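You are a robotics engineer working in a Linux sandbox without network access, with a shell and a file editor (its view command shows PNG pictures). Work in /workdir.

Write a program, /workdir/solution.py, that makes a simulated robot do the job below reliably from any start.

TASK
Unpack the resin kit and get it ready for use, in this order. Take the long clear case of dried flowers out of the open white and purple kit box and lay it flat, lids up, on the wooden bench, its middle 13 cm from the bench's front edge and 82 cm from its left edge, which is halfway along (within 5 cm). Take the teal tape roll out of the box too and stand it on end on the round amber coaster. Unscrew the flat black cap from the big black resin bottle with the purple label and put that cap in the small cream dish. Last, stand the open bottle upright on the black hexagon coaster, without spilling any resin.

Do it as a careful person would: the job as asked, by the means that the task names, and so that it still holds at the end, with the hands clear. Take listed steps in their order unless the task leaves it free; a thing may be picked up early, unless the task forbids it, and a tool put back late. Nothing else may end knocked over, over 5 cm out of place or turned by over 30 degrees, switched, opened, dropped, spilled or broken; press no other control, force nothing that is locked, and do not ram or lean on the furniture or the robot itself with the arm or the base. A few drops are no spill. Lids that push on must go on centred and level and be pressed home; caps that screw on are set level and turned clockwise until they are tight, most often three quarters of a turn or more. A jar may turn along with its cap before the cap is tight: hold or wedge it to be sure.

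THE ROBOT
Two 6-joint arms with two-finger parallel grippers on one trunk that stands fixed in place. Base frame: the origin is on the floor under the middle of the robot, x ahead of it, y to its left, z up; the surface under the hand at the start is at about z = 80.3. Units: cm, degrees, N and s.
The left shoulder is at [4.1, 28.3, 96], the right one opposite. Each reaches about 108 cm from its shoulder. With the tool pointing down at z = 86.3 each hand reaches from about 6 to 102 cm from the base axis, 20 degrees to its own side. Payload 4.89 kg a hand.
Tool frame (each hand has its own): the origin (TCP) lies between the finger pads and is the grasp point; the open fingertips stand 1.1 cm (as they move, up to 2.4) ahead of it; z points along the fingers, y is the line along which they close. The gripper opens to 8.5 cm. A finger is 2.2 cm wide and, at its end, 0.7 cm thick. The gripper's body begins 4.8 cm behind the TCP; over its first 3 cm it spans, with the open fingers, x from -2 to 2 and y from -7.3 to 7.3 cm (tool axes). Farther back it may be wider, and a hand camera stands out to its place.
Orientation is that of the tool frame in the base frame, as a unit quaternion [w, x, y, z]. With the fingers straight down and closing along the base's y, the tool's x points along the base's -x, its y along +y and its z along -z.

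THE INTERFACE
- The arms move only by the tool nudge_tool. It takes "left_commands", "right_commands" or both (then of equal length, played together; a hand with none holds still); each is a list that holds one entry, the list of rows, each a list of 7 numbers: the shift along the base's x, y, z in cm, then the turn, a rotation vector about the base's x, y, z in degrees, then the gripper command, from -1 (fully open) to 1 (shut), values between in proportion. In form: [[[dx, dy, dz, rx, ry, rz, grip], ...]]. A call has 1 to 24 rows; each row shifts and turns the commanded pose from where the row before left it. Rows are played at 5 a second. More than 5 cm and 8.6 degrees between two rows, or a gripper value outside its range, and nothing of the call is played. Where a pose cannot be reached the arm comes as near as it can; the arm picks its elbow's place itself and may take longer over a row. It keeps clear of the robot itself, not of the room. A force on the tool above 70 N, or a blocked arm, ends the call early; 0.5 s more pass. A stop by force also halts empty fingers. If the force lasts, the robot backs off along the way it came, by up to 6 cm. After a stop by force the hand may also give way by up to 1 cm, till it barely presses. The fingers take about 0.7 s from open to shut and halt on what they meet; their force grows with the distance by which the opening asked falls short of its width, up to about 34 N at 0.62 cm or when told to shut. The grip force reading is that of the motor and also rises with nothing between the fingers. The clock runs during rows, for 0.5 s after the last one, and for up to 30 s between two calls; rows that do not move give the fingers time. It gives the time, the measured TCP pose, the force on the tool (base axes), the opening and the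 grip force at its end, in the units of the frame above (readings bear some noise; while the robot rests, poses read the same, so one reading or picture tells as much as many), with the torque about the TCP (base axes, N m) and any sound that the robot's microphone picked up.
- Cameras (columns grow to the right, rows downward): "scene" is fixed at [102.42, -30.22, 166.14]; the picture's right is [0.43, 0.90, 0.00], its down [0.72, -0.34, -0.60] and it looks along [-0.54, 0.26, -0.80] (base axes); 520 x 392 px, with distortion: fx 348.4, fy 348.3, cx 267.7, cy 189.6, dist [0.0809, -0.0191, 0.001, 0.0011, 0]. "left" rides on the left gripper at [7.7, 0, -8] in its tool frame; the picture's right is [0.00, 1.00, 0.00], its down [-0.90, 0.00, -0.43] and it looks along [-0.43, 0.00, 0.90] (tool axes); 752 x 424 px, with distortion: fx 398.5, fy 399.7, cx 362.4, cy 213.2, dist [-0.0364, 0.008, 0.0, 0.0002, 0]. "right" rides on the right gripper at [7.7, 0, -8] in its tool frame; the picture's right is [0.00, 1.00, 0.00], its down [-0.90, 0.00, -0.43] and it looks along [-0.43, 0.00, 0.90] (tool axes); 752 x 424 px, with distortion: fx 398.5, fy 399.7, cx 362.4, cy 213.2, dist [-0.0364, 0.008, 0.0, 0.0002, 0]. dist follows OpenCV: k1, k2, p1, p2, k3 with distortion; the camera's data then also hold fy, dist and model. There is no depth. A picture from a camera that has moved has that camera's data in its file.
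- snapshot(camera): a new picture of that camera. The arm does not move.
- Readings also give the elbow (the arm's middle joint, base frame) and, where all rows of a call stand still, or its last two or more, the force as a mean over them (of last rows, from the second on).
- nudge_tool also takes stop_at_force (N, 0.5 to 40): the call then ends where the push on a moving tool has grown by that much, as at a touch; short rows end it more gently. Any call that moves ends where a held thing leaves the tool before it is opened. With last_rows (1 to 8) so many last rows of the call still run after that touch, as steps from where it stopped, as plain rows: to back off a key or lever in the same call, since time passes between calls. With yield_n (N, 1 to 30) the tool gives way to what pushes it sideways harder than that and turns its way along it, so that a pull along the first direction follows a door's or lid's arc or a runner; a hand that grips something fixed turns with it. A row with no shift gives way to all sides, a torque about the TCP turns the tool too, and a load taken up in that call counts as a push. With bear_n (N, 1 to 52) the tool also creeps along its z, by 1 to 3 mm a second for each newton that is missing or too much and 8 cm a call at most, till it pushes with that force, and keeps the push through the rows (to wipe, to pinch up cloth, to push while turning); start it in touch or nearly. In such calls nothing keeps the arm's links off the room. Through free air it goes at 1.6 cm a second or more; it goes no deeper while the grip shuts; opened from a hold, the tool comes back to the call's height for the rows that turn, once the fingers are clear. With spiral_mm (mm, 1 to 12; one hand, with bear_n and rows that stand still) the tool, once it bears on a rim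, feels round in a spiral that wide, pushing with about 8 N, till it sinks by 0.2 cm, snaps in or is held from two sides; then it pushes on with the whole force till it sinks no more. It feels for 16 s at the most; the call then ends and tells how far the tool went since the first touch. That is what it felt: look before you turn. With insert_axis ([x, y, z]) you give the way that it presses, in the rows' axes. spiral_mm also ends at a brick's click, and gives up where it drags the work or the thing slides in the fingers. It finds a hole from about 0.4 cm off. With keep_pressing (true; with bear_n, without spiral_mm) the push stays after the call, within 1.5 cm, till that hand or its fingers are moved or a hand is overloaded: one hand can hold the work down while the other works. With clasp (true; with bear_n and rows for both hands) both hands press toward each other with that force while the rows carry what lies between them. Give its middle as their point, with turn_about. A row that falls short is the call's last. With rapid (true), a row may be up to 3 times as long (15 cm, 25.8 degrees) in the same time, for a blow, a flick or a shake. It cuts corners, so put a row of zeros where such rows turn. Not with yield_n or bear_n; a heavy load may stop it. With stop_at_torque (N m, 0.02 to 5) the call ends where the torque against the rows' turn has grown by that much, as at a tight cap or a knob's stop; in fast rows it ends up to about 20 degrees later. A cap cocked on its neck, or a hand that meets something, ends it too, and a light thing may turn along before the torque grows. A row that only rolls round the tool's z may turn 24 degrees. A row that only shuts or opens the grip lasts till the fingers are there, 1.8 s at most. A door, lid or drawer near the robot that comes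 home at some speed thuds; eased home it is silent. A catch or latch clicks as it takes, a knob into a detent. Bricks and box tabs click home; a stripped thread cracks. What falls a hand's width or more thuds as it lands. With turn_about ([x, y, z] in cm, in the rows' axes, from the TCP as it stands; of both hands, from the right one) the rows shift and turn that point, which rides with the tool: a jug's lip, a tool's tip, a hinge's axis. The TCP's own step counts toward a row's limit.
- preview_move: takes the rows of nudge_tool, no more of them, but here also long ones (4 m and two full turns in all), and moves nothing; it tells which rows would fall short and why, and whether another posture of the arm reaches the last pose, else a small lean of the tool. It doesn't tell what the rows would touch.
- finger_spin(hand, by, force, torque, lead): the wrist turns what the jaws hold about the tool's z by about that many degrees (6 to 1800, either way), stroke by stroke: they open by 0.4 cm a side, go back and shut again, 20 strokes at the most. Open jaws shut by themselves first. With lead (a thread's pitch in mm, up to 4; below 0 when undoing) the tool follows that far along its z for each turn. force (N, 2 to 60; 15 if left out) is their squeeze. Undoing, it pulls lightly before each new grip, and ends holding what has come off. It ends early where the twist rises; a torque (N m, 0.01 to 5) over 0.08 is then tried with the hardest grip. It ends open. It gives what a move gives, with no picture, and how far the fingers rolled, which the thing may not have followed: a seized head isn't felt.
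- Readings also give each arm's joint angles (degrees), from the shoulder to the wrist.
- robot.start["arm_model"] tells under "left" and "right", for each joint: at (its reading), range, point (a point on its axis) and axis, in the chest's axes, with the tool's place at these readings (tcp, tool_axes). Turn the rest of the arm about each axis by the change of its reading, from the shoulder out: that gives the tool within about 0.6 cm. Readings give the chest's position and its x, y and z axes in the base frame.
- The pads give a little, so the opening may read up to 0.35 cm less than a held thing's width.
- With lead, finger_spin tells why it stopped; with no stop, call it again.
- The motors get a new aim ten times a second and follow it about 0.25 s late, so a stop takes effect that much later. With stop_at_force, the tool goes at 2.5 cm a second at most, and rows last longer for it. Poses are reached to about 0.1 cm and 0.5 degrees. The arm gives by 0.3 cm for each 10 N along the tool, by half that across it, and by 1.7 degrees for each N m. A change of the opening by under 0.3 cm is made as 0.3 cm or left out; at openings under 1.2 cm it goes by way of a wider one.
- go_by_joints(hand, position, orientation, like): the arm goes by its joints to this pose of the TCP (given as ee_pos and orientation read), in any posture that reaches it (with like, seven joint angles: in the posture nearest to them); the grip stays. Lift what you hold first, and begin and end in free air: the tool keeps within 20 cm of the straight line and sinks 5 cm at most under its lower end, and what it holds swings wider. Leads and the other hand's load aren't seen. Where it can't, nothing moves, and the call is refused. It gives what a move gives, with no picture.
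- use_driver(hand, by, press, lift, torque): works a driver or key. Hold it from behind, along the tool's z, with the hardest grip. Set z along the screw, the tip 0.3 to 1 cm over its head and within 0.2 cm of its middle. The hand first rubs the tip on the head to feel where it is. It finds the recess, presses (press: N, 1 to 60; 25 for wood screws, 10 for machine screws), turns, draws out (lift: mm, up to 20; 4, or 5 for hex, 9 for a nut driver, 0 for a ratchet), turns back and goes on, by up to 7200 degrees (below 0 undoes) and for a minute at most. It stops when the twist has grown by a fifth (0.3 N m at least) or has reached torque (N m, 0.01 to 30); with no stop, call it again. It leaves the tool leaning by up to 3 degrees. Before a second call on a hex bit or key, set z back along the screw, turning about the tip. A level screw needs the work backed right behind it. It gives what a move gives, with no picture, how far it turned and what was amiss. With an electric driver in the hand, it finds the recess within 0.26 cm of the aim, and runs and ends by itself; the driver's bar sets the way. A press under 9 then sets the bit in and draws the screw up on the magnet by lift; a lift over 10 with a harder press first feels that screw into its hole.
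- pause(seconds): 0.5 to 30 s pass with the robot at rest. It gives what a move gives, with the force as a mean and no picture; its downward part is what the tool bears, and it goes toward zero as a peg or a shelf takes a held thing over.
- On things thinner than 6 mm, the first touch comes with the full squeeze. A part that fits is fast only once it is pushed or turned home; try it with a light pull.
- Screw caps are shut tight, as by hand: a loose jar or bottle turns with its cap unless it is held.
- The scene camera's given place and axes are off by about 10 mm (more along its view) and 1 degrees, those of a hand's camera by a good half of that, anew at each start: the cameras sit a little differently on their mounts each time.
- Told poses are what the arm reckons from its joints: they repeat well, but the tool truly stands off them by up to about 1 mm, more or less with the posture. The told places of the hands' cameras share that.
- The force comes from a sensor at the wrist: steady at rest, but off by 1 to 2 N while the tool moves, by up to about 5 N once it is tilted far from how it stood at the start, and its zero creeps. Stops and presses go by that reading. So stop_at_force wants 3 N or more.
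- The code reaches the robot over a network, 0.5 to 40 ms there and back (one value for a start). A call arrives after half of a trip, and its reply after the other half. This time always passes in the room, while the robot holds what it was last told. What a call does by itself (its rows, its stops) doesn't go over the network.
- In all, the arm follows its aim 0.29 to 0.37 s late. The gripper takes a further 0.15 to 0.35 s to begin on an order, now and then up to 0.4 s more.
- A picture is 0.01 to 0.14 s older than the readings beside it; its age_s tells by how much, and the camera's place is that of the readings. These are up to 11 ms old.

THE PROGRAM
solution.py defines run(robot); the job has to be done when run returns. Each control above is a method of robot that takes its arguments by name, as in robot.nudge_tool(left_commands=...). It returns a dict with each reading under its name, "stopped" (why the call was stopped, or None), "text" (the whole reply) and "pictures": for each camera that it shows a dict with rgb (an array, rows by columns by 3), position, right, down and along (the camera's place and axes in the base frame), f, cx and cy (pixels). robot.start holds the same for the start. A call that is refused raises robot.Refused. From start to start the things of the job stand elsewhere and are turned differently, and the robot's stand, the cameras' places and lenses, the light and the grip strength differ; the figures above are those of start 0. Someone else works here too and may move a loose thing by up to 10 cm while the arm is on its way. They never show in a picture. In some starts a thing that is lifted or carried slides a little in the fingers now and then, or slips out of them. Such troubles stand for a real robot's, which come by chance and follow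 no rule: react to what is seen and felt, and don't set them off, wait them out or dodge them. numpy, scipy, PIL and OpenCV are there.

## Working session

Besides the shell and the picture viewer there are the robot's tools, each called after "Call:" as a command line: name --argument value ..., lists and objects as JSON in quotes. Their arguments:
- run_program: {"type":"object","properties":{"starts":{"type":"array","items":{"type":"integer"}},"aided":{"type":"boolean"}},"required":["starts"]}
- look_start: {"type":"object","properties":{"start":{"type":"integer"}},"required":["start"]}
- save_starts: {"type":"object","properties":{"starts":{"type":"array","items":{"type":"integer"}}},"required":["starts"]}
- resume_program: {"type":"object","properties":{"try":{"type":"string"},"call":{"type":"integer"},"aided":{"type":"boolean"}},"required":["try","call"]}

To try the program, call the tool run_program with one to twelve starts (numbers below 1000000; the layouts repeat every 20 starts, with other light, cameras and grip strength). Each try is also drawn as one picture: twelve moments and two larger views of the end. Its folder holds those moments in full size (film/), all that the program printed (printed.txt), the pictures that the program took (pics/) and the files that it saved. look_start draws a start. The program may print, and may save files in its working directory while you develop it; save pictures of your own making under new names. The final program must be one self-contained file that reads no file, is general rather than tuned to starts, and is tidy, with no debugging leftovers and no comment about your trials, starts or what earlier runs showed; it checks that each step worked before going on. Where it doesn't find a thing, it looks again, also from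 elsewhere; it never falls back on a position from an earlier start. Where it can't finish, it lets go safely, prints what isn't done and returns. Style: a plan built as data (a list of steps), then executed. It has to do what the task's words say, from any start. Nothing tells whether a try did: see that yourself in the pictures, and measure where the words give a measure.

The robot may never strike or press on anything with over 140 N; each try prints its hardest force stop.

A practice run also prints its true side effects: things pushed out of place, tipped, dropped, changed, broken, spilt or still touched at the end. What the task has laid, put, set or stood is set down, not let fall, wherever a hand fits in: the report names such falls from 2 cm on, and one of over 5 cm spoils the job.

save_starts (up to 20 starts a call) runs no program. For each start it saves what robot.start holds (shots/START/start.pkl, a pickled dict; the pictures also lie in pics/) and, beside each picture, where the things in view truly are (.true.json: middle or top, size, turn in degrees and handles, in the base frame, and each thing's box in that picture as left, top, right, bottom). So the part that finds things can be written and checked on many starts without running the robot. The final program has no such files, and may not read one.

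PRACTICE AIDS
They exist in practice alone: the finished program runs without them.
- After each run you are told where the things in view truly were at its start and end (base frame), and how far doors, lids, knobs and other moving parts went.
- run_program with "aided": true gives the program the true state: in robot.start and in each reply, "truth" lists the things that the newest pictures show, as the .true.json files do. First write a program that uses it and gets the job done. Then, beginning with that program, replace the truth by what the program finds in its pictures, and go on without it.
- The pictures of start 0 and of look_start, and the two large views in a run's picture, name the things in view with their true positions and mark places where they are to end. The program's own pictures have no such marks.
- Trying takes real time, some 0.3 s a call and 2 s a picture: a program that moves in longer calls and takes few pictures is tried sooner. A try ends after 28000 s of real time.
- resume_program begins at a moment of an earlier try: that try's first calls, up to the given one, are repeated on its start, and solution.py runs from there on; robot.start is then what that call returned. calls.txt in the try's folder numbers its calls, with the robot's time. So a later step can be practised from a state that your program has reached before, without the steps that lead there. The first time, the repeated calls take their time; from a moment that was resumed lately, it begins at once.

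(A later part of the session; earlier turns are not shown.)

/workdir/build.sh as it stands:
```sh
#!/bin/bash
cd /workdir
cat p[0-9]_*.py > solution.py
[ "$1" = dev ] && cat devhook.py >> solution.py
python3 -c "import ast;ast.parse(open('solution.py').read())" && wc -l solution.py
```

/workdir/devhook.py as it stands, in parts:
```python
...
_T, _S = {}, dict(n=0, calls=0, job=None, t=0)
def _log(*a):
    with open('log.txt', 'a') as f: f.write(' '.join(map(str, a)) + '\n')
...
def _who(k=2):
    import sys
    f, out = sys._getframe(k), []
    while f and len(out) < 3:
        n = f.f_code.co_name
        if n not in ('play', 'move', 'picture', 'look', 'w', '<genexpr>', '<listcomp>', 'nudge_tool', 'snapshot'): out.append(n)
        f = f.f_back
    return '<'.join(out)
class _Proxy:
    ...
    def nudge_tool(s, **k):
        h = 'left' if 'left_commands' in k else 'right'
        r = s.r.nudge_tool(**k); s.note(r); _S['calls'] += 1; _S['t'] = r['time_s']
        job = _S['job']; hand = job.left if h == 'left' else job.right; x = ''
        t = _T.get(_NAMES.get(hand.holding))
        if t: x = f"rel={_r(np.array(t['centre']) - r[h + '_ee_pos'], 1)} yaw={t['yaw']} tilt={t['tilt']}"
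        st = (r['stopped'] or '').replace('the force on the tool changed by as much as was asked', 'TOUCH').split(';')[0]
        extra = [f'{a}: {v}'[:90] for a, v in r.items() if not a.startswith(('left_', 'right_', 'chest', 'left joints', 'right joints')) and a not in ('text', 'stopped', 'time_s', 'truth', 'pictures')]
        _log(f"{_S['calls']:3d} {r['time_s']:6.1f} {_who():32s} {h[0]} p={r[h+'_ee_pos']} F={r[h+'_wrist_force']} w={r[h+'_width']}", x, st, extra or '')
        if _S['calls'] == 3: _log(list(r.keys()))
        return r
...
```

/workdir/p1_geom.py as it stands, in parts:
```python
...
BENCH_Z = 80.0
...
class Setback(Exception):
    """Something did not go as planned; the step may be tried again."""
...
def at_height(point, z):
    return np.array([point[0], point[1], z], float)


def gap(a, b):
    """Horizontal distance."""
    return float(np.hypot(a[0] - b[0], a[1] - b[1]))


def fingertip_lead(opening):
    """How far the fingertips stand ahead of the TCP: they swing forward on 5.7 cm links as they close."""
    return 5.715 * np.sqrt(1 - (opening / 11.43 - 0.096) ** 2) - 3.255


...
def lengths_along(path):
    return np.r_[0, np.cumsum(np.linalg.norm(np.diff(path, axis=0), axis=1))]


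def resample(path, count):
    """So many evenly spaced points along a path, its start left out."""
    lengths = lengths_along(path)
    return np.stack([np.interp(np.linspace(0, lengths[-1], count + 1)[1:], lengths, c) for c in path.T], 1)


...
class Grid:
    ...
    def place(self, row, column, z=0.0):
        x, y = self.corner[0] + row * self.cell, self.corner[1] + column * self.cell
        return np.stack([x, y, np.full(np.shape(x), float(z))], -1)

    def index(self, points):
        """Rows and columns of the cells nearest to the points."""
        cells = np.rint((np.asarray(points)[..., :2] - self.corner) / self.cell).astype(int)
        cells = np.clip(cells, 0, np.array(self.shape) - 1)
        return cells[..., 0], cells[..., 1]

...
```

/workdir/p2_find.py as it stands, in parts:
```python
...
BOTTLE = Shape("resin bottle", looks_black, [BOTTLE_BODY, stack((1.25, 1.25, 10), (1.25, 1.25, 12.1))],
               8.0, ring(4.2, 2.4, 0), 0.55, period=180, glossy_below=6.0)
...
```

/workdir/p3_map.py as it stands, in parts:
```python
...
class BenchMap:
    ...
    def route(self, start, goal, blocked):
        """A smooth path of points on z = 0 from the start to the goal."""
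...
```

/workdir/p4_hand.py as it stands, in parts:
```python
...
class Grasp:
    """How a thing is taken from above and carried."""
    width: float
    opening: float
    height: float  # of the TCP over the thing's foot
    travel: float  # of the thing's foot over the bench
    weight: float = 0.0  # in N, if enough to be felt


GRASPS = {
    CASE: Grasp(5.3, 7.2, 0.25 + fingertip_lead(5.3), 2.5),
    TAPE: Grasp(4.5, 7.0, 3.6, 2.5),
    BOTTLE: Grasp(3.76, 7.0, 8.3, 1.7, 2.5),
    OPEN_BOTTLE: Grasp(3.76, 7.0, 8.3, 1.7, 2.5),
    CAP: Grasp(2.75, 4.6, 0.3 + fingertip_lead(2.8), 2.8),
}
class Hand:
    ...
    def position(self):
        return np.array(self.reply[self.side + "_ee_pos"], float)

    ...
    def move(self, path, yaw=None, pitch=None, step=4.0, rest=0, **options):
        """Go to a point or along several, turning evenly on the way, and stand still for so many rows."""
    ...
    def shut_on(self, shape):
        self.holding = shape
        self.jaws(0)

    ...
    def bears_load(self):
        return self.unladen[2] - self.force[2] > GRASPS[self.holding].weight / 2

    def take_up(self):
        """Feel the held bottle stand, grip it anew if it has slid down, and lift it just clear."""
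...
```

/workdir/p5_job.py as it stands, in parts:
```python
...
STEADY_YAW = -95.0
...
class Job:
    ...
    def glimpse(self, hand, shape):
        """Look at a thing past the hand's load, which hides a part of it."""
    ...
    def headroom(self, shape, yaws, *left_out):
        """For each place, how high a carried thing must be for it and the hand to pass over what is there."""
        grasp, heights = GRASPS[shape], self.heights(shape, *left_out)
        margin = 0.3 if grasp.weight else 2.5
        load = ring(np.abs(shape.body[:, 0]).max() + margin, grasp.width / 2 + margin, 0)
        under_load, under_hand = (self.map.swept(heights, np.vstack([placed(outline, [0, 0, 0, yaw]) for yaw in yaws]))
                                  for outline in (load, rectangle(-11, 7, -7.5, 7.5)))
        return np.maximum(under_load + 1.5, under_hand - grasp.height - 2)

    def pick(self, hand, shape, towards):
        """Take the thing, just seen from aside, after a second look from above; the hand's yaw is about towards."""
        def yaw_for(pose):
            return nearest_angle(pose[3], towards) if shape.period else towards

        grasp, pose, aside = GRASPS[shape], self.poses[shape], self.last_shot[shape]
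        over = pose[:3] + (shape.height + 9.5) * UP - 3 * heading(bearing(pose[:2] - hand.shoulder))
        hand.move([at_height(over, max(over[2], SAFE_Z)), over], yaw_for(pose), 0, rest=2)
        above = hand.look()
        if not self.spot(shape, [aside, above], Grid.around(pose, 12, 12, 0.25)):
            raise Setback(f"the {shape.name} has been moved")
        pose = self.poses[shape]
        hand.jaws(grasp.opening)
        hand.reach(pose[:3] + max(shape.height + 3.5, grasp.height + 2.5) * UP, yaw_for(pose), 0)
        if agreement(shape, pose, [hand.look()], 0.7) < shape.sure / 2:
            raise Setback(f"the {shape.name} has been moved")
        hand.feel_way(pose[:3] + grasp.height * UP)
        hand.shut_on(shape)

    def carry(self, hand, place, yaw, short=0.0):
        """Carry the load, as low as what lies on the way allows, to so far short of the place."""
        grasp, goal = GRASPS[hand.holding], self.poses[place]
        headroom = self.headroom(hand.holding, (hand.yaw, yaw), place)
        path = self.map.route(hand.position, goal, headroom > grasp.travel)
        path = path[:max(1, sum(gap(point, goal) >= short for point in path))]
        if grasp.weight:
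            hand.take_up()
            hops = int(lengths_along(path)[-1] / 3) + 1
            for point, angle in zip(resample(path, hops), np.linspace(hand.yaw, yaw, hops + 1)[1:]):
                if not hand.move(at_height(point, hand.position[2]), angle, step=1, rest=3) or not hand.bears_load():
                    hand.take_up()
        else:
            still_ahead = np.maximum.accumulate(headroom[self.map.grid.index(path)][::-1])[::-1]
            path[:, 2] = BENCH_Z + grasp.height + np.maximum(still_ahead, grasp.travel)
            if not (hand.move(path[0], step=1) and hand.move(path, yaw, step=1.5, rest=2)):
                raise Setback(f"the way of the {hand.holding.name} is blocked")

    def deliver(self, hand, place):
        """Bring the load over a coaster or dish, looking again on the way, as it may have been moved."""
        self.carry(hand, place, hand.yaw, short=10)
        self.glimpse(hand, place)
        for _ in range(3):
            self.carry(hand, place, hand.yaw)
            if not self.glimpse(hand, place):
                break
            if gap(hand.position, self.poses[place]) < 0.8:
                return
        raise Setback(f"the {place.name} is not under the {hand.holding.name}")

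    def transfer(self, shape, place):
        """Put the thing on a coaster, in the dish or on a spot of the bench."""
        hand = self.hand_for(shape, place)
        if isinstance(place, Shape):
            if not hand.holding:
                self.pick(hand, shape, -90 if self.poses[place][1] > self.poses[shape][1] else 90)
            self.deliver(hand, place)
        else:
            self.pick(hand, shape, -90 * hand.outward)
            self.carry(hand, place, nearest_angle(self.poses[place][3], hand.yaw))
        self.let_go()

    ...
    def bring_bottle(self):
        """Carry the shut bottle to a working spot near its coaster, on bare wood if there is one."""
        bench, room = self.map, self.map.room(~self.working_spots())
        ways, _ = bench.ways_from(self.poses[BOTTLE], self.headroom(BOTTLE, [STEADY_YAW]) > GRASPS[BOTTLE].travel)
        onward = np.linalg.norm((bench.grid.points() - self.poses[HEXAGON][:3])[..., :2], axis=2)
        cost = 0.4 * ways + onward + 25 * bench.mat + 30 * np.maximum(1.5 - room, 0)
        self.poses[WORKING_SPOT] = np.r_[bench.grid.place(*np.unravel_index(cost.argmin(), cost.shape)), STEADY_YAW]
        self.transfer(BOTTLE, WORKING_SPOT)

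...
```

```bash
cd /workdir; cut -c1-180 runs/008_start0/log.txt | grep -v "snap\|face<survey" | sed -n '1,62p'
```

```text
  1    2.3 park<use<survey                  r p=[39.99, -55.91, 112.0] F=[0.0, 0.3, -0.1] w=8.52   
 14   21.9 park<use<survey                  l p=[39.93, 55.95, 111.97] F=[-0.1, -0.1, -0.4] w=8.52   
      LOC flower case n=12 s=0.81 [74.5, -4.8, 85.4, 90.4] err=[-0.11, -0.08, 0.07] dyaw=0.4 3.8s
      LOC tape roll n=12 s=0.68 [77.0, 5.0, 83.0, 0.0] err=[-0.04, 0.01, 0.2] 1.2s
      LOC resin bottle n=12 s=0.76 [78.2, -32.0, 80.2, 75.0] err=[0.04, -0.04, -0.1] dyaw=-0.0 2.8s
      LOC amber coaster n=12 s=0.96 [34.8, 22.2, 80.2, 0.0] err=[0.07, -0.08, 0.2] 0.4s
      LOC hexagon coaster n=12 s=0.82 [44.9, 1.1, 80.2, -1.0] err=[-0.05, -0.05, 0.2] 1.2s
      LOC cream dish n=12 s=0.95 [35.1, -31.0, 80.2, 0.0] err=[0.1, -0.01, 0.2] 0.6s
 27   51.8 face<inspect<find                r p=[64.65, -4.77, 103.03] F=[0.0, -0.5, -0.1] w=8.52   
      LOC flower case n=1 s=0.69 [74.5, -4.9, 85.5, 90.0] err=[-0.12, -0.18, 0.19] dyaw=-0.0 0.5s
 29   55.8 pick<transfer<achieve            r p=[71.66, -5.91, 96.09] F=[-0.3, -0.3, 0.5] w=8.52   
      LOC flower case n=2 s=0.79 [74.6, -4.8, 85.4, 89.6] err=[-0.02, -0.07, 0.12] dyaw=-0.4 0.7s
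 31   58.1 jaws<pick<transfer               r p=[71.66, -5.9, 96.1] F=[-0.5, 0.1, 0.3] w=7.25   
 32   59.4 reach<pick<transfer              r p=[74.6, -4.74, 90.24] F=[0.0, -0.1, -0.3] w=7.25   
      AGREE flower case s=0.76
 34   61.7 feel_way<pick<transfer           r p=[74.58, -4.75, 87.77] F=[-0.3, 0.1, 0.2] w=7.2   
 35   64.2 jaws<shut_on<pick                r p=[74.58, -4.75, 87.78] F=[-0.1, 0.1, 0.6] w=5.33 rel=[0.0, 0.0, -1.9] yaw=-90.0 tilt=0  
 36   65.7 carry<transfer<achieve           r p=[74.56, -4.77, 91.47] F=[-0.2, -0.3, -0.8] w=5.33 rel=[-0.1, -0.0, -1.9] yaw=-90.0 tilt=5  
 37   71.1 carry<transfer<achieve           r p=[49.02, -14.93, 84.79] F=[0.5, -0.5, -1.0] w=5.33 rel=[-0.1, 0.0, -1.9] yaw=-90.0 tilt=5  
 38   73.2 carry<transfer<achieve           r p=[44.0, -20.2, 84.79] F=[0.1, 0.3, -0.6] w=5.33 rel=[-0.1, 0.0, -1.9] yaw=-90.0 tilt=5  
 39   76.1 touch_down<let_go<let_go         r p=[43.96, -20.12, 82.61] F=[0.5, -0.1, 0.4] w=5.33  stopped in row 12 (right hand): TOUCH ['stopped in row 12 (right hand): the force 
 40   77.5 jaws<let_go<let_go               r p=[43.97, -20.13, 82.62] F=[0.2, -0.2, 0.0] w=6.0   
 41   79.2 jaws<let_go<let_go               r p=[43.96, -20.13, 82.62] F=[0.2, 0.0, 0.0] w=7.2   
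 42   81.1 rise<let_go<let_go               r p=[43.98, -20.23, 97.05] F=[-0.1, -0.2, -0.3] w=7.2   
 43   82.7 jaws<face<inspect                r p=[43.98, -20.23, 97.06] F=[-0.1, -0.2, -0.4] w=8.52   
 44   86.2 face<inspect<find                r p=[34.13, -20.05, 97.59] F=[0.2, 0.5, -0.3] w=8.52   
      LOC flower case n=1 s=0.62 [43.6, -20.2, 80.4, 89.8] err=[-0.3, -0.15, 0.35] dyaw=-0.2 0.6s
 46   89.4 park<use<inspect                 r p=[40.08, -56.04, 111.99] F=[-0.1, 0.4, -0.4] w=8.52   
 47   92.5 face<inspect<find                l p=[24.91, 22.32, 97.65] F=[0.1, 0.2, -0.5] w=8.52   
      LOC amber coaster n=1 s=0.90 [34.5, 22.3, 80.2, 0.0] err=[-0.16, -0.04, 0.2] 0.1s
 49   96.1 face<inspect<find                l p=[67.21, 4.98, 102.62] F=[-0.4, -0.1, -0.5] w=8.52   
      LOC tape roll n=1 s=0.77 [77.5, 5.0, 82.3, 0.0] err=[0.51, 0.01, -0.46] 0.2s
 51   99.8 pick<transfer<achieve            l p=[74.67, 5.95, 96.56] F=[-0.1, -0.1, 0.2] w=8.52   
      LOC tape roll n=2 s=0.74 [77.0, 5.0, 82.9, 0.0] err=[0.0, 0.03, 0.1] 0.4s
 53  102.0 jaws<pick<transfer               l p=[74.67, 5.95, 96.57] F=[-0.1, 0.0, 0.0] w=7.03   
 54  103.1 reach<pick<transfer              l p=[77.01, 4.98, 91.15] F=[0.2, 0.6, -0.2] w=7.03   
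      AGREE tape roll s=0.86
 56  106.2 feel_way<pick<transfer           l p=[77.02, 5.07, 86.53] F=[-0.1, 0.2, 0.6] w=7.03   
 57  108.4 jaws<shut_on<pick                l p=[77.02, 5.07, 86.54] F=[0.0, 0.1, 0.7] w=4.51 rel=[-0.0, -0.1, -1.3] yaw=-90.0 tilt=0  
 58  110.3 carry<deliver<transfer           l p=[76.99, 5.1, 92.09] F=[0.1, 0.3, -0.5] w=4.51 rel=[0.0, -0.1, -1.3] yaw=-90.0 tilt=0  
 59  115.9 carry<deliver<transfer           l p=[58.04, 16.94, 86.11] F=[-0.2, 0.3, -0.1] w=4.44 rel=[0.1, -0.1, -3.7] yaw=-81.0 tilt=0  
 60  119.0 carry<deliver<transfer           l p=[45.05, 21.4, 86.11] F=[0.1, 0.4, 0.1] w=4.44 rel=[0.1, -0.1, -3.7] yaw=-81.0 tilt=0  
      GLIMPSE amber coaster s=0.80 [34.8, 22.4, 80.2, 0.0] err=[0.07, 0.11, 0.2]
 62  119.9 carry<deliver<transfer           l p=[45.05, 21.38, 86.11] F=[0.2, 0.2, 0.2] w=4.44 rel=[0.1, -0.1, -3.7] yaw=-81.0 tilt=0  
### MOVED amber resin coaster [34.7, 22.3, 80.3] -> [-18.4, 21.7, 1.5] 0.0 14
 63  122.5 carry<deliver<transfer           l p=[34.82, 22.41, 86.08] F=[0.2, 0.1, 0.0] w=4.44 rel=[-0.0, -0.1, -3.7] yaw=-81.0 tilt=0  ['heard: thud']
      GLIMPSE amber coaster s=0.02 [34.9, 23.8, 80.2, 0.0] err=[53.3, 2.11, 80.5]
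      LOC amber coaster n=1 s=0.06 [23.7, 27.1, 80.2, 0.0] err=[42.13, 5.44, 80.5] 0.1s
### stand the tape roll on the amber coaster: the amber coaster is not under the tape roll
### MOVED amber resin coaster [-18.4, 21.7, 1.5] -> [-18.5, 21.5, 0.3] 26.0 0
 65  123.7 touch_down<let_go<let_go         l p=[34.82, 22.41, 86.08] F=[0.4, 0.1, -0.1] w=4.44  stopped in row 2 (left hand): TOUCH ['stopped in row 2 (left hand): the force on th
 66  125.1 jaws<let_go<let_go               l p=[34.82, 22.41, 86.08] F=[0.1, 0.1, 0.0] w=5.16   
 67  126.8 jaws<let_go<let_go               l p=[34.82, 22.41, 86.08] F=[0.3, 0.2, 0.0] w=7.03   
 68  128.4 rise<let_go<let_go               l p=[34.74, 22.43, 96.98] F=[-0.3, 0.3, -0.8] w=7.03   
 69  130.1 jaws<face<inspect                l p=[34.74, 22.43, 96.99] F=[-0.4, 0.3, -0.5] w=8.52   
 70  133.6 face<inspect<find                l p=[24.94, 22.4, 97.71] F=[0.3, 0.4, -0.5] w=8.52   
      LOC amber coaster n=1 s=0.18 [23.2, 26.2, 80.2, 0.0] err=[41.69, 4.66, 80.2] 0.1s
 72  136.2 face<inspect<find                l p=[29.83, 16.53, 100.88] F=[-0.2, 0.9, -0.2] w=8.52   
      LOC amber coaster n=1 s=0.20 [26.0, 13.4, 80.2, 0.0] err=[44.53, -8.13, 80.2] 0.1s
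 74  139.9 face<inspect<find                l p=[29.84, 28.39, 100.85] F=[-0.4, -0.3, 0.0] w=8.52   
      LOC amber coaster n=1 s=0.30 [26.0, 32.4, 80.2, 0.0] err=[44.47, 10.86, 80.2] 0.1s
 76  142.6 face<inspect<find                l p=[28.42, 22.46, 117.6] F=[0.4, 0.0, 0.3] w=8.52   
```

```bash
cd /workdir; python3 - <<'E'
s=open('p4_hand.py').read()
s=s.replace("travel: float  # of the thing's foot over the bench","travel: float  # of the thing's foot over what lies below; for a light thing, more than it can slide in the fingers")
s=s.replace("fingertip_lead(5.3), 2.5)","fingertip_lead(5.3), 2.0)").replace("3.6, 2.5)","3.6, 3.8)").replace("fingertip_lead(2.8), 2.8)","fingertip_lead(2.8), 2.3)")
open('p4_hand.py','w').write(s)
s=open('p5_job.py').read()
s=s.replace("under_load + 1.5, under_hand","under_load + grasp.travel, under_hand")
old=s[s.index("    def carry(self"):s.index("    def transfer(self")]
new='''    def carry(self, hand, place, yaw, short=0.0):
        """Carry the load to so far short of the place, round what lies on the way.

        A light thing goes as low as that allows. The bottle stays just clear of the bench, so that it cannot fall
        far, and is weighed every few cm.
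        """
        shape, goal, yaws = hand.holding, self.poses[place], (hand.yaw, yaw)
        grasp = GRASPS[shape]
        path = self.map.route(hand.position, goal, self.headroom(shape, yaws, place) > grasp.travel + 0.1)
        path = path[:max(1, sum(gap(point, goal) >= short for point in path))]
        if grasp.weight:
            hops = int(lengths_along(path)[-1] / 2.5) + 1
            for point, angle in zip(resample(path, hops), np.linspace(*yaws, hops + 1)[1:]):
                if not hand.move(at_height(point, hand.position[2]), angle, step=1, rest=3) or not hand.bears_load():
                    hand.take_up()
        else:
            headroom = self.headroom(shape, yaws)[self.map.grid.index(path)]
            path[:, 2] = BENCH_Z + grasp.height + np.maximum.accumulate(headroom[::-1])[::-1]
            if not (hand.move(path[0], step=1) and hand.move(path, yaw, step=1.5, rest=2)):
                raise Setback(f"the way of the {shape.name} is blocked")

    def deliver(self, hand, place):
        """Bring the load over a coaster or dish, looking again on the way, as that may be moved or brushed."""
        heavy = GRASPS[hand.holding].weight
        self.carry(hand, place, hand.yaw, short=10)
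        for _ in range(12):
            expected = self.poses[place]
            seen = self.glimpse(hand, place)
            remaining = gap(hand.position, self.poses[place])
            if remaining < 0.8:
                if seen:
                    return
                break
            if heavy and gap(expected, self.poses[place]) > 1:
                hand.take_up()
            self.carry(hand, place, hand.yaw, short=remaining - 4 if heavy else 0)
        raise Setback(f"the {place.name} is not under the {hand.holding.name}")

'''
s=s.replace(old,new)
s=s.replace('''        hand.shut_on(shape)

    def carry''','''        hand.shut_on(shape)
        if grasp.weight:
            hand.take_up()

    def carry''')
s=s.replace("self.headroom(BOTTLE, [STEADY_YAW]) > GRASPS[BOTTLE].travel)","self.headroom(BOTTLE, [STEADY_YAW]) > GRASPS[BOTTLE].travel + 0.1)")
open('p5_job.py','w').write(s)
s=open('devhook.py').read()
s=s.replace("if _S['calls'] == 3: _log(list(r.keys()))","if 'feel_way' in _who() and not _S.get('k'): _S['k'] = 1; _log('KEYS', r['text'])")
s=s.replace("if not a.startswith(('left_', 'right_', 'chest', 'left joints', 'right joints'))","if not a.startswith(('left_', 'right_', 'chest', 'left joints', 'right joints', 'stopped'))")
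open('devhook.py','w').write(s)
E
./build.sh dev; grep -n -A2 "out of reach" runs/005_start7/log.txt | cut -c1-260 | head -20
```

```text
1185 solution.pygrep: runs/005_start7/log.txt: No such file or directory
```

Call:
run_program --starts '[0]' --aided true

```text
start 0: the program ran to its end; ended at 464 s after 251 calls; force stops 0; side effects: none; picture: runs/009_start0/film.png
truly, at the start (base frame, cm): dried flower case middle [74.6, -4.7, 85.9], turned -90.0 degrees; craft bench top [43.5, -20.0, 80.0], turned -90.0 degrees; teal tape roll middle [77.0, 5.0, 85.2], turned -90.0 degrees; amber resin coaster middle [34.7, 22.3, 80.3], turned -8.0 degrees; black resin bottle middle [78.2, -32.0, 86.0], turned -105.0 degrees; cream trinket dish middle [35.0, -31.0, 81.0], turned -178.0 degrees; black hexagon coaster middle [44.9, 1.2, 80.3], turned 59.0 degrees; flat black cap middle [78.2, -32.0, 91.4], turned -105.0 degrees; gold jump ring middle [66.2, -37.2, 80.4], turned -90.0 degrees; gold jump ring middle [65.8, -36.4, 80.4], turned 60.0 degrees; gold jump ring middle [65.9, -35.4, 80.4], turned 109.0 degrees; gold jump ring middle [67.1, -37.6, 80.4], turned -40.0 degrees; key ring middle [67.1, -33.0, 81.0], turned 50.0 degrees; large zip bag middle [68.5, -37.7, 80.5]; gold jump ring middle [68.0, -37.4, 80.4], turned 10.0 degrees; key ring middle [66.8, -32.6, 80.8], turned -20.0 degrees
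truly, at the end (base frame, cm): dried flower case middle [44.1, -20.2, 80.5], turned -90.0 degrees; craft bench top [43.5, -20.0, 80.0], turned -90.0 degrees; teal tape roll middle [34.8, 22.3, 83.1], turned -90.0 degrees; amber resin coaster middle [34.7, 22.3, 80.3], turned -8.0 degrees; black resin bottle middle [44.9, 1.2, 86.3], turned -97.0 degrees; cream trinket dish middle [34.7, -31.1, 81.0], turned -178.0 degrees; black hexagon coaster middle [44.9, 1.2, 80.3], turned 59.0 degrees; deep paperweight mould middle [61.0, -55.5, 81.0], turned -90.0 degrees; bookmark mould middle [60.5, -66.0, 80.3], turned -86.0 degrees; flat black cap middle [34.6, -31.1, 81.5], turned -72.0 degrees; square tile mould middle [67.5, -56.0, 80.4], turned -96.0 degrees; red blossom lid middle [42.6, -25.5, 81.1], turned to -0.0 degrees (shut 0.0, open 100.0); blue wiping cloth middle [69.3, 49.8, 80.3], its own corners [[60.1, 57.7, 80.3], [61.3, 41.1, 80.4], [78.0, 42.1, 80.3], [76.8, 58.7, 80.3]], 100% lying open; pink sprig lid middle [45.5, -25.5, 81.1], turned to -0.0 degrees (shut 0.0, open 100.0); dried red blossom middle [42.7, -25.4, 80.3], turned 33.0 degrees; dried pink sprig middle [45.4, -25.4, 80.3], turned 106.0 degrees
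truly, parts that move: pink blossom lid turns from 0 (shut) to 100 (open) degrees: -0 at the start, -0 to -0 on the way, -0 at the end; purple sprig lid turns from 0 (shut) to 100 (open) degrees: -0 at the start, -0 to -0 on the way, -0 at the end; blue blossom lid turns from 0 (shut) to 100 (open) degrees: -0 at the start, -0 to -0 on the way, -0 at the end; warm mica box lid turns from 0 (shut) to 165 (open) degrees: -0 at the start, -0 to -0 on the way, -0 at the end; teal sprig lid turns from 0 (shut) to 100 (open) degrees: -0 at the start, -0 to 0.1 on the way, 0 at the end; lamp box lid turns from 0 (shut) to 165 (open) degrees: -0 at the start, -0 to -0 on the way, -0 at the end; purple blossom lid turns from 0 (shut) to 100 (open) degrees: -0 at the start, -0 to -0 on the way, -0 at the end; yellow sprig lid turns from 0 (shut) to 100 (open) degrees: -0 at the start, -0 to -0 on the way, -0 at the end
[385] put the cap in the cream dish: the cap is nowhere to be seen
[464] All done.
```

```bash
cd /workdir; grep -A14 KEYS runs/009_start0/log.txt | cut -c1-200; cat > lg.sh <<'E'
#!/bin/bash
# lg.sh run from to : compact log
grep -v "snap\|face<\|jaws<face\|^left_\|^right_\|^chest\|KEYS" /workdir/runs/$1/log.txt | sed 's/<achieve//; s/<transfer//; s/  */ /g; s/stopped in row [0-9]* ([a-z]* hand): //' | cut -c1-${4:-170} | sed -n "$2,$3p"
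E
chmod +x lg.sh; ./lg.sh 009_start0 48 200
```

```text
KEYS time_s: 66.1
left_ee_pos: [40.04, 56.01, 112.01]
left_orientation: [-0.001, -0.001, 1.0, -0.002]
left_wrist_force: [0.0, 0.6, -0.6]
left_mean force: [0.01, 0.59, -0.58]
left_torque: [-0.06, 0.0, 0.01]
left_width: 8.52
left_grip_force: 0.1
left_joint angles: [-43.8, -20.4, 0.0, 109.8, 89.2, 89.9, -43.7]
left_elbow: [-4.21, 31.29, 135.8]
right_ee_pos: [74.55, -4.74, 87.73]
right_orientation: [0.001, -0.706, 0.708, 0.002]
right_wrist_force: [0.2, -0.6, -0.4]
right_mean force: [0.05, -0.57, -0.25]
right_torque: [0.09, 0.02, 0.01]
 LOC tape roll n=1 s=0.74 [35.5, 22.4, 80.0, 0.0] err=[0.69, 0.07, -0.71] 0.2s
 74 145.9 park<use<inspect l p=[40.06, 55.98, 112.06] F=[-0.1, 0.1, 0.0] w=8.52 
 LOC cream dish n=1 s=0.91 [34.7, -31.0, 80.2, 0.0] err=[-0.26, -0.01, 0.2] 0.1s
 LOC hexagon coaster n=1 s=0.71 [44.7, 1.2, 80.2, -1.1] err=[-0.22, -0.03, 0.2] 0.3s
 LOC resin bottle n=1 s=0.83 [78.3, -32.1, 80.2, 75.1] err=[0.07, -0.07, -0.1] dyaw=0.1 0.7s
 81 159.8 pick<bring_bottle r p=[75.26, -31.84, 101.75] F=[-0.3, -0.2, -0.3] w=8.52 
 LOC resin bottle n=2 s=0.85 [78.2, -32.0, 80.2, 255.2] err=[0.01, -0.04, -0.1] dyaw=0.2 1.3s
 83 162.8 jaws<pick r p=[75.26, -31.84, 101.76] F=[-0.5, 0.0, 0.0] w=7.03 
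 84 164.1 reach<pick r p=[78.2, -31.98, 95.8] F=[0.1, -0.6, -0.2] w=7.03 
 AGREE resin bottle s=0.60
 86 168.2 feel_way<pick r p=[78.21, -32.1, 88.57] F=[0.0, -0.1, 0.2] w=7.03 
 87 170.1 jaws<shut_on<pick r p=[78.19, -32.1, 88.57] F=[0.0, 0.0, 0.3] w=3.77 rel=[0.0, 0.1, -2.6] yaw=-105.0 tilt=0 
 88 171.2 touch_down<take_up<pick r p=[78.19, -32.1, 88.57] F=[0.0, -0.2, 1.0] w=3.77 rel=[0.0, 0.1, -2.6] yaw=-105.0 tilt=0 TOUCH 
 89 173.0 take_up<pick r p=[78.22, -32.12, 90.24] F=[0.2, -0.2, -2.9] w=3.77 rel=[-0.0, 0.1, -2.5] yaw=-105.0 tilt=0 
 90 174.9 carry<bring_bottle r p=[78.38, -29.72, 90.29] F=[-0.1, -0.9, -2.3] w=3.77 rel=[0.0, 0.1, -2.6] yaw=-104.0 tilt=0 
 91 176.8 carry<bring_bottle r p=[78.5, -27.17, 90.26] F=[-0.2, -0.4, -2.4] w=3.77 rel=[0.0, 0.1, -2.6] yaw=-104.0 tilt=0 
 92 178.7 carry<bring_bottle r p=[78.19, -24.81, 90.22] F=[0.2, -0.6, -2.5] w=3.77 rel=[0.0, 0.1, -2.5] yaw=-103.0 tilt=0 
 93 180.5 carry<bring_bottle r p=[76.71, -22.74, 90.27] F=[0.6, -0.5, -2.7] w=3.77 rel=[-0.0, 0.1, -2.6] yaw=-103.0 tilt=0 
 94 182.4 carry<bring_bottle r p=[74.59, -21.59, 90.26] F=[0.4, -0.5, -2.5] w=3.77 rel=[0.0, 0.1, -2.6] yaw=-102.0 tilt=0 
 95 184.2 carry<bring_bottle r p=[72.1, -21.49, 90.24] F=[0.5, -0.6, -2.8] w=3.77 rel=[0.0, 0.1, -2.5] yaw=-101.0 tilt=0 
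 96 186.1 carry<bring_bottle r p=[69.69, -21.53, 90.31] F=[0.3, 0.1, -2.5] w=3.77 rel=[0.0, 0.1, -2.6] yaw=-101.0 tilt=0 
 97 187.9 carry<bring_bottle r p=[67.1, -21.49, 90.24] F=[0.1, 0.1, -2.3] w=3.77 rel=[0.0, 0.1, -2.5] yaw=-100.0 tilt=0 
 98 189.8 carry<bring_bottle r p=[64.85, -20.63, 90.24] F=[0.9, -0.3, -2.7] w=3.77 rel=[-0.0, 0.1, -2.6] yaw=-100.0 tilt=0 
 99 191.7 carry<bring_bottle r p=[63.03, -19.03, 90.3] F=[0.7, -0.5, -2.4] w=3.77 rel=[-0.0, 0.1, -2.6] yaw=-99.0 tilt=0 
100 193.5 carry<bring_bottle r p=[61.28, -17.28, 90.31] F=[0.4, 0.0, -2.5] w=3.77 rel=[0.0, 0.1, -2.6] yaw=-98.0 tilt=0 
101 195.4 carry<bring_bottle r p=[59.51, -15.48, 90.28] F=[0.1, -0.6, -2.7] w=3.77 rel=[-0.0, 0.1, -2.6] yaw=-97.0 tilt=1 
102 197.2 carry<bring_bottle r p=[57.75, -13.75, 90.27] F=[0.5, -0.1, -2.4] w=3.77 rel=[-0.0, 0.2, -2.6] yaw=-97.0 tilt=0 
103 199.1 carry<bring_bottle r p=[56.01, -12.07, 90.28] F=[0.6, 0.0, -2.5] w=3.77 rel=[-0.0, 0.2, -2.6] yaw=-96.0 tilt=0 
104 200.9 carry<bring_bottle r p=[54.21, -10.2, 90.31] F=[0.4, -0.3, -2.4] w=3.77 rel=[-0.0, 0.1, -2.6] yaw=-96.0 tilt=1 
105 202.8 carry<bring_bottle r p=[52.54, -8.52, 90.27] F=[-0.2, -0.7, -2.0] w=3.77 rel=[-0.0, 0.1, -2.6] yaw=-95.0 tilt=0 
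106 205.5 touch_down<let_go<let_go r p=[52.55, -8.52, 88.27] F=[0.0, -0.3, -1.9] w=3.77 TOUCH 
107 207.1 jaws<let_go<let_go r p=[52.54, -8.52, 88.28] F=[0.0, -0.1, 0.3] w=4.51 
108 208.8 jaws<let_go<let_go r p=[52.54, -8.52, 88.28] F=[0.1, -0.1, 0.6] w=7.01 
109 210.3 rise<let_go<let_go r p=[52.46, -8.5, 97.01] F=[-0.1, 0.4, -0.8] w=7.01 
 LOC cream dish n=1 s=0.91 [34.7, -31.0, 80.2, 0.0] err=[-0.28, -0.0, 0.2] 0.1s
 LOC hexagon coaster n=1 s=0.71 [44.7, 1.2, 80.2, -1.1] err=[-0.2, -0.03, 0.2] 0.2s
 LOC resin bottle n=1 s=0.58 [52.3, -8.4, 80.2, 85.9] err=[-0.27, -0.02, 0.2] dyaw=0.9 0.7s
 LOC cream dish n=1 s=0.91 [34.7, -31.0, 80.2, 0.0] err=[-0.27, -0.0, 0.2] 0.1s
 LOC hexagon coaster n=1 s=0.73 [44.7, 1.2, 80.2, -1.2] err=[-0.17, -0.02, 0.2] 0.2s
 LOC resin bottle n=1 s=0.57 [52.3, -8.4, 80.2, 86.0] err=[-0.3, -0.03, 0.2] dyaw=1.0 0.7s
123 233.1 steady_bottle<unscrew r p=[52.28, -8.41, 102.6] F=[-0.4, -0.3, -0.4] w=8.52 
124 234.9 jaws<steady_bottle<unscrew l p=[40.07, 55.97, 112.04] F=[0.2, -0.3, -0.5] w=7.01 
125 239.4 reach<steady_bottle<unscrew l p=[53.11, 3.9, 93.59] F=[-1.7, -0.3, -1.0] w=7.01 
 LOC resin bottle n=2 s=0.73 [52.6, -8.5, 80.2, 85.3] err=[-0.01, -0.08, 0.2] dyaw=0.3 1.3s
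127 241.7 reach<steady_bottle<unscrew l p=[53.28, -0.75, 89.89] F=[-1.0, -0.8, -0.8] w=7.01 
128 246.2 feel_way<steady_bottle<unscrew l p=[52.67, -6.85, 84.7] F=[-1.3, -1.0, -1.1] w=7.01 
129 248.5 jaws<steady_bottle<unscrew l p=[52.67, -6.85, 84.7] F=[-1.2, -1.3, -1.2] w=3.77 
130 250.1 jaws<unscrew r p=[52.28, -8.42, 102.6] F=[-0.1, -0.5, -0.2] w=4.61 
131 252.2 reach<unscrew r p=[52.54, -8.49, 96.15] F=[-0.2, -0.2, 0.1] w=4.61 
132 254.8 feel_way<unscrew r p=[52.53, -8.47, 92.72] F=[0.0, 0.0, 0.1] w=4.61 
133 256.5 jaws<shut_on<unscrew r p=[52.52, -8.46, 92.73] F=[0.0, 0.5, 0.3] w=2.81 rel=[0.1, 0.1, -1.6] yaw=-95.0 tilt=0 
134 260.4 unscrew<first_failure r p=[52.59, -8.49, 92.84] F=[2.4, 1.6, -0.2] w=2.81 rel=[-0.1, -0.0, -1.6] yaw=15.0 tilt=0 
135 261.8 unscrew<first_failure r p=[52.57, -8.48, 92.88] F=[0.7, -0.3, -1.2] w=2.81 rel=[-0.1, 0.1, -1.6] yaw=15.0 tilt=0 TOUCH 
136 263.4 jaws<unscrew r p=[52.58, -8.48, 92.87] F=[0.1, -0.4, 0.1] w=4.08 
137 266.9 unscrew<first_failure r p=[52.59, -8.47, 92.9] F=[-0.2, 0.0, -0.3] w=4.08 
138 268.8 jaws<shut_on<unscrew r p=[52.58, -8.46, 92.9] F=[-0.9, 0.6, 0.2] w=2.81 rel=[-0.1, -0.0, -1.7] yaw=15.0 tilt=0 
139 272.6 unscrew<first_failure r p=[52.5, -8.44, 93.03] F=[-0.4, 0.2, -1.0] w=2.81 rel=[0.0, -0.1, -1.6] yaw=124.0 tilt=0 
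140 274.1 unscrew<first_failure r p=[52.52, -8.45, 93.18] F=[-0.6, -0.6, -1.8] w=2.81 rel=[-0.0, -0.1, -1.7] yaw=124.0 tilt=0 TOUCH 
141 275.7 jaws<unscrew r p=[52.53, -8.45, 93.17] F=[-0.2, -0.6, 0.0] w=4.08 
142 279.2 unscrew<first_failure r p=[52.55, -8.46, 93.02] F=[-0.1, -0.5, -0.1] w=4.08 
143 280.8 jaws<shut_on<unscrew r p=[52.55, -8.47, 93.02] F=[0.3, -1.0, 0.0] w=2.81 rel=[-0.0, -0.0, -1.5] yaw=124.0 tilt=0 
144 284.7 unscrew<first_failure r p=[52.53, -8.47, 93.16] F=[-0.5, 0.0, -1.9] w=2.81 rel=[-0.0, -0.0, -1.6] yaw=-126.0 tilt=0 
145 286.2 unscrew<first_failure r p=[52.54, -8.46, 93.25] F=[-0.2, -0.4, -1.9] w=2.81 rel=[-0.0, -0.0, -1.5] yaw=-126.0 tilt=0 TOUCH 
146 287.9 jaws<unscrew r p=[52.55, -8.46, 93.25] F=[0.1, -0.4, -0.4] w=4.08 
147 291.3 unscrew<first_failure r p=[52.57, -8.46, 93.16] F=[-0.1, -0.4, -0.4] w=4.08 
148 293.2 jaws<shut_on<unscrew r p=[52.58, -8.46, 93.16] F=[0.1, -0.5, -0.5] w=2.76 rel=[-0.1, -0.0, -1.5] yaw=-126.0 tilt=0 
149 297.0 unscrew<first_failure r p=[52.57, -8.47, 93.27] F=[-0.2, -0.4, -0.7] w=2.76 rel=[0.0, -0.0, -1.5] yaw=-16.0 tilt=1 
150 298.9 unscrew<first_failure r p=[52.54, -8.49, 94.08] F=[-0.4, -0.3, -1.5] w=2.76 rel=[-0.0, -0.0, -1.5] yaw=-16.0 tilt=1 
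151 300.9 unscrew<first_failure r p=[52.56, -8.51, 95.21] F=[0.1, -0.1, -0.8] w=2.76 rel=[-0.1, 0.0, -1.4] yaw=-71.0 tilt=1 
152 302.0 carry<deliver r p=[52.56, -8.45, 96.35] F=[-0.2, -0.5, -0.3] w=2.76 rel=[-0.1, -0.1, -1.4] yaw=-71.0 tilt=1 
153 307.5 carry<deliver r p=[35.52, -18.13, 84.98] F=[-0.1, 0.4, -0.4] w=2.76 rel=[-0.0, -0.1, -1.5] yaw=-71.0 tilt=1 
154 308.9 carry<deliver r p=[35.54, -21.03, 84.98] F=[0.0, 0.2, -0.2] w=2.76 rel=[-0.0, -0.1, -1.5] yaw=-71.0 tilt=1 
 GLIMPSE cream dish s=0.35 [35.0, -31.0, 80.2, 0.0] err=[0.01, -0.03, 0.2]
 LOC cream dish n=1 s=0.24 [43.1, -23.5, 80.2, 0.0] err=[8.13, 7.54, 0.2] 0.1s
156 310.4 carry<deliver r p=[35.45, -20.98, 87.12] F=[-0.1, -0.4, -0.9] w=2.76 rel=[-0.1, -0.0, -1.5] yaw=-71.0 tilt=1 
157 312.8 carry<deliver r p=[34.8, -31.07, 87.11] F=[-0.4, 0.5, -0.5] w=2.76 rel=[0.0, -0.0, -1.5] yaw=-71.0 tilt=1 
 GLIMPSE cream dish s=0.85 [35.0, -31.2, 80.2, 0.0] err=[-0.01, -0.17, 0.2]
159 317.2 touch_down<let_go<let_go r p=[34.79, -31.03, 83.03] F=[0.1, -0.5, 0.0] w=2.76 TOUCH 
160 318.9 jaws<let_go<let_go r p=[34.83, -31.03, 83.12] F=[-0.4, -0.5, 2.5] w=3.43 
161 320.7 rise<let_go<let_go r p=[34.72, -31.08, 96.91] F=[-0.2, 0.4, -0.6] w=3.48 
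162 322.6 jaws<let_go<let_go l p=[52.66, -6.98, 85.02] F=[-1.8, -1.2, -1.3] w=7.01 
163 324.6 let_go<let_go l p=[53.52, 3.74, 93.91] F=[-1.6, -1.2, -1.5] w=7.01 
164 325.7 rise<let_go<let_go l p=[53.51, 3.73, 97.04] F=[-2.3, -0.3, -2.1] w=7.01 
165 330.2 park<use<inspect l p=[40.02, 55.96, 112.04] F=[0.2, -0.3, -0.2] w=7.01 
 LOC cream dish n=1 s=0.91 [34.5, -31.1, 80.2, 0.0] err=[-0.22, -0.01, 0.2] 0.1s
 LOC cap n=1 s=0.15 [22.8, -33.4, 80.4, 0.0] err=[-11.8, -2.28, -0.02] 0.2s
 LOC cap n=1 s=0.35 [20.0, -30.1, 81.7, 0.0] err=[-14.62, 0.98, 1.3] 0.2s
 LOC cap n=1 s=0.21 [28.9, -17.1, 81.8, 0.0] err=[-5.71, 14.03, 1.39] 0.2s
 LOC cap n=1 s=0.38 [15.5, -53.0, 79.9, 0.0] err=[-19.06, -21.9, -0.54] 0.2s
 LOC cap n=1 s=0.00 None 0.2s
 LOC cap n=1 s=0.46 [26.3, -41.5, 80.4, 0.0] err=[-8.26, -10.39, -0.05] 0.2s
 LOC cap n=1 s=0.00 None 0.2s
 LOC cap n=1 s=0.00 None 0.2s
 LOC cap n=1 s=0.00 None 0.2s
 LOC cap n=1 s=0.00 None 0.3s
189 370.5 park<use<sweep r p=[40.01, -55.97, 112.02] F=[0.3, -0.1, -0.4] w=8.52 
 LOC cap n=1 s=0.35 [26.1, 23.0, 80.7, 0.0] err=[-8.53, 54.13, 0.29] 0.2s
 LOC cap n=1 s=0.42 [68.6, 4.1, 80.5, 0.0] err=[34.0, 35.2, 0.09] 0.2s
 LOC cap n=1 s=0.43 [26.2, 39.4, 81.3, 0.0] err=[-8.43, 70.45, 0.89] 0.2s
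 LOC cap n=1 s=0.00 None 0.2s
### put the cap in the cream dish: the cap is nowhere to be seen
199 387.1 park<use<inspect l p=[39.99, 56.0, 111.92] F=[-0.2, 0.2, -0.2] w=8.47 
 LOC cream dish n=1 s=0.90 [34.5, -31.1, 80.2, 0.0] err=[-0.23, -0.01, 0.2] 0.1s
 LOC cap n=1 s=0.87 [35.7, -31.2, 79.0, 0.0] err=[1.13, -0.1, -1.38] 0.2s
 LOC hexagon coaster n=1 s=0.71 [44.7, 1.2, 80.2, -1.0] err=[-0.21, -0.05, 0.2] 0.2s
 LOC open bottle n=1 s=0.71 [52.5, -8.5, 80.2, 87.0] err=[-0.11, -0.04, 0.2] dyaw=2.0 0.6s
208 400.5 pick r p=[49.78, -9.71, 100.99] F=[-0.3, 0.3, -0.4] w=8.52 
 LOC open bottle n=2 s=0.81 [52.5, -8.5, 80.2, 83.1] err=[-0.05, 0.04, 0.2] dyaw=-1.9 1.1s
210 403.5 jaws<pick r p=[49.78, -9.7, 100.99] F=[-0.3, 0.1, -0.6] w=7.03 
211 404.7 reach<pick r p=[52.53, -8.43, 95.03] F=[-0.4, -0.2, 0.1] w=7.03 
 AGREE open bottle s=0.86
213 408.6 feel_way<pick r p=[52.54, -8.44, 88.49] F=[0.2, 0.0, 0.5] w=7.03 
214 410.4 jaws<shut_on<pick r p=[52.55, -8.45, 88.51] F=[0.0, -0.3, 0.4] w=3.77 rel=[-0.0, -0.1, -2.8] yaw=-96.0 tilt=0 
215 411.5 touch_down<take_up<pick r p=[52.56, -8.45, 88.51] F=[0.5, 0.2, 0.5] w=3.77 rel=[-0.1, -0.1, -2.8] yaw=-96.0 tilt=0 TOUCH 
216 413.4 take_up<pick r p=[52.53, -8.43, 90.2] F=[0.1, -0.1, -3.2] w=3.77 rel=[-0.0, -0.1, -2.8] yaw=-96.0 tilt=1 
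217 415.2 carry<deliver r p=[51.85, -6.55, 90.22] F=[-0.1, -0.6, -2.6] w=3.77 rel=[-0.1, -0.0, -2.8] yaw=-96.0 tilt=1 
 GLIMPSE hexagon coaster s=0.47 [44.9, 1.3, 80.2, -0.1] err=[-0.01, 0.06, 0.2]
219 417.1 carry<deliver r p=[51.14, -4.86, 90.21] F=[0.2, -0.5, -2.6] w=3.77 rel=[-0.0, -0.0, -2.8] yaw=-96.0 tilt=0 
220 418.7 carry<deliver r p=[49.99, -3.56, 90.17] F=[0.3, -0.3, -2.5] w=3.77 rel=[0.0, -0.0, -2.8] yaw=-96.0 tilt=0 
 GLIMPSE hexagon coaster s=0.56 [45.0, 1.2, 80.2, -1.4] err=[0.07, -0.01, 0.2]
222 420.6 carry<deliver r p=[48.85, -2.25, 90.27] F=[0.2, -0.7, -2.5] w=3.77 rel=[-0.1, -0.0, -2.9] yaw=-96.0 tilt=1 
223 422.2 carry<deliver r p=[47.46, -1.01, 90.24] F=[0.4, -0.5, -2.5] w=3.77 rel=[-0.1, 0.0, -2.8] yaw=-96.0 tilt=0 
 GLIMPSE hexagon coaster s=0.74 [44.9, 1.2, 80.2, 0.1] err=[0.05, -0.02, 0.2]
225 424.1 carry<deliver r p=[46.24, 0.12, 90.2] F=[0.3, -0.1, -2.2] w=3.77 rel=[-0.0, -0.0, -2.8] yaw=-96.0 tilt=0 
226 425.7 carry<deliver r p=[44.93, 1.17, 90.19] F=[0.6, -0.6, -1.7] w=3.77 rel=[-0.0, 0.0, -2.8] yaw=-96.0 tilt=1 
 GLIMPSE hexagon coaster s=0.68 [44.9, 1.2, 80.2, -0.7] err=[-0.04, 0.01, 0.2]
228 427.8 touch_down<let_go<let_go r p=[44.92, 1.23, 89.14] F=[-0.2, -0.5, -1.9] w=3.77 TOUCH 
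229 429.4 jaws<let_go<let_go r p=[44.93, 1.23, 89.14] F=[-0.3, -0.4, 0.2] w=4.51 
230 431.1 jaws<let_go<let_go r p=[44.93, 1.23, 89.14] F=[-0.2, -0.4, 0.2] w=7.01 
231 432.6 rise<let_go<let_go r p=[44.96, 1.23, 97.01] F=[-0.5, -0.4, -0.3] w=7.01 
 LOC hexagon coaster n=1 s=0.50 [44.8, 1.2, 80.2, -1.3] err=[-0.09, -0.04, 0.2] 0.2s
 LOC hexagon coaster n=1 s=0.53 [44.9, 1.2, 80.2, -0.4] err=[-0.01, -0.01, 0.2] 0.2s
 LOC open bottle n=1 s=0.62 [45.1, 1.1, 80.2, 84.6] err=[0.25, -0.05, -0.4] dyaw=1.6 0.6s
 LOC flower case n=1 s=0.65 [43.8, -20.3, 80.3, 90.5] err=[-0.31, -0.05, 0.26] dyaw=0.5 0.5s
241 449.4 park<use<inspect r p=[40.0, -56.05, 111.97] F=[0.4, -0.5, -0.6] w=8.52 
 LOC amber coaster n=1 s=0.70 [34.6, 22.3, 80.2, 0.0] err=[-0.09, -0.03, 0.2] 0.1s
 LOC tape roll n=1 s=0.74 [35.5, 22.4, 80.0, 0.0] err=[0.72, 0.06, -0.73] 0.1s
246 456.6 park<use<inspect l p=[40.05, 56.05, 112.05] F=[-0.4, -0.3, -0.1] w=8.52 
 LOC cream dish n=1 s=0.91 [34.5, -31.1, 80.2, 0.0] err=[-0.24, -0.01, 0.2] 0.1s
 LOC cap n=1 s=0.86 [35.6, -31.2, 79.1, 0.0] err=[1.01, -0.08, -1.3] 0.2s
251 463.6 park<use<run r p=[40.07, -56.1, 112.01] F=[-0.2, 0.3, -0.7] w=8.52 
### All done.
```

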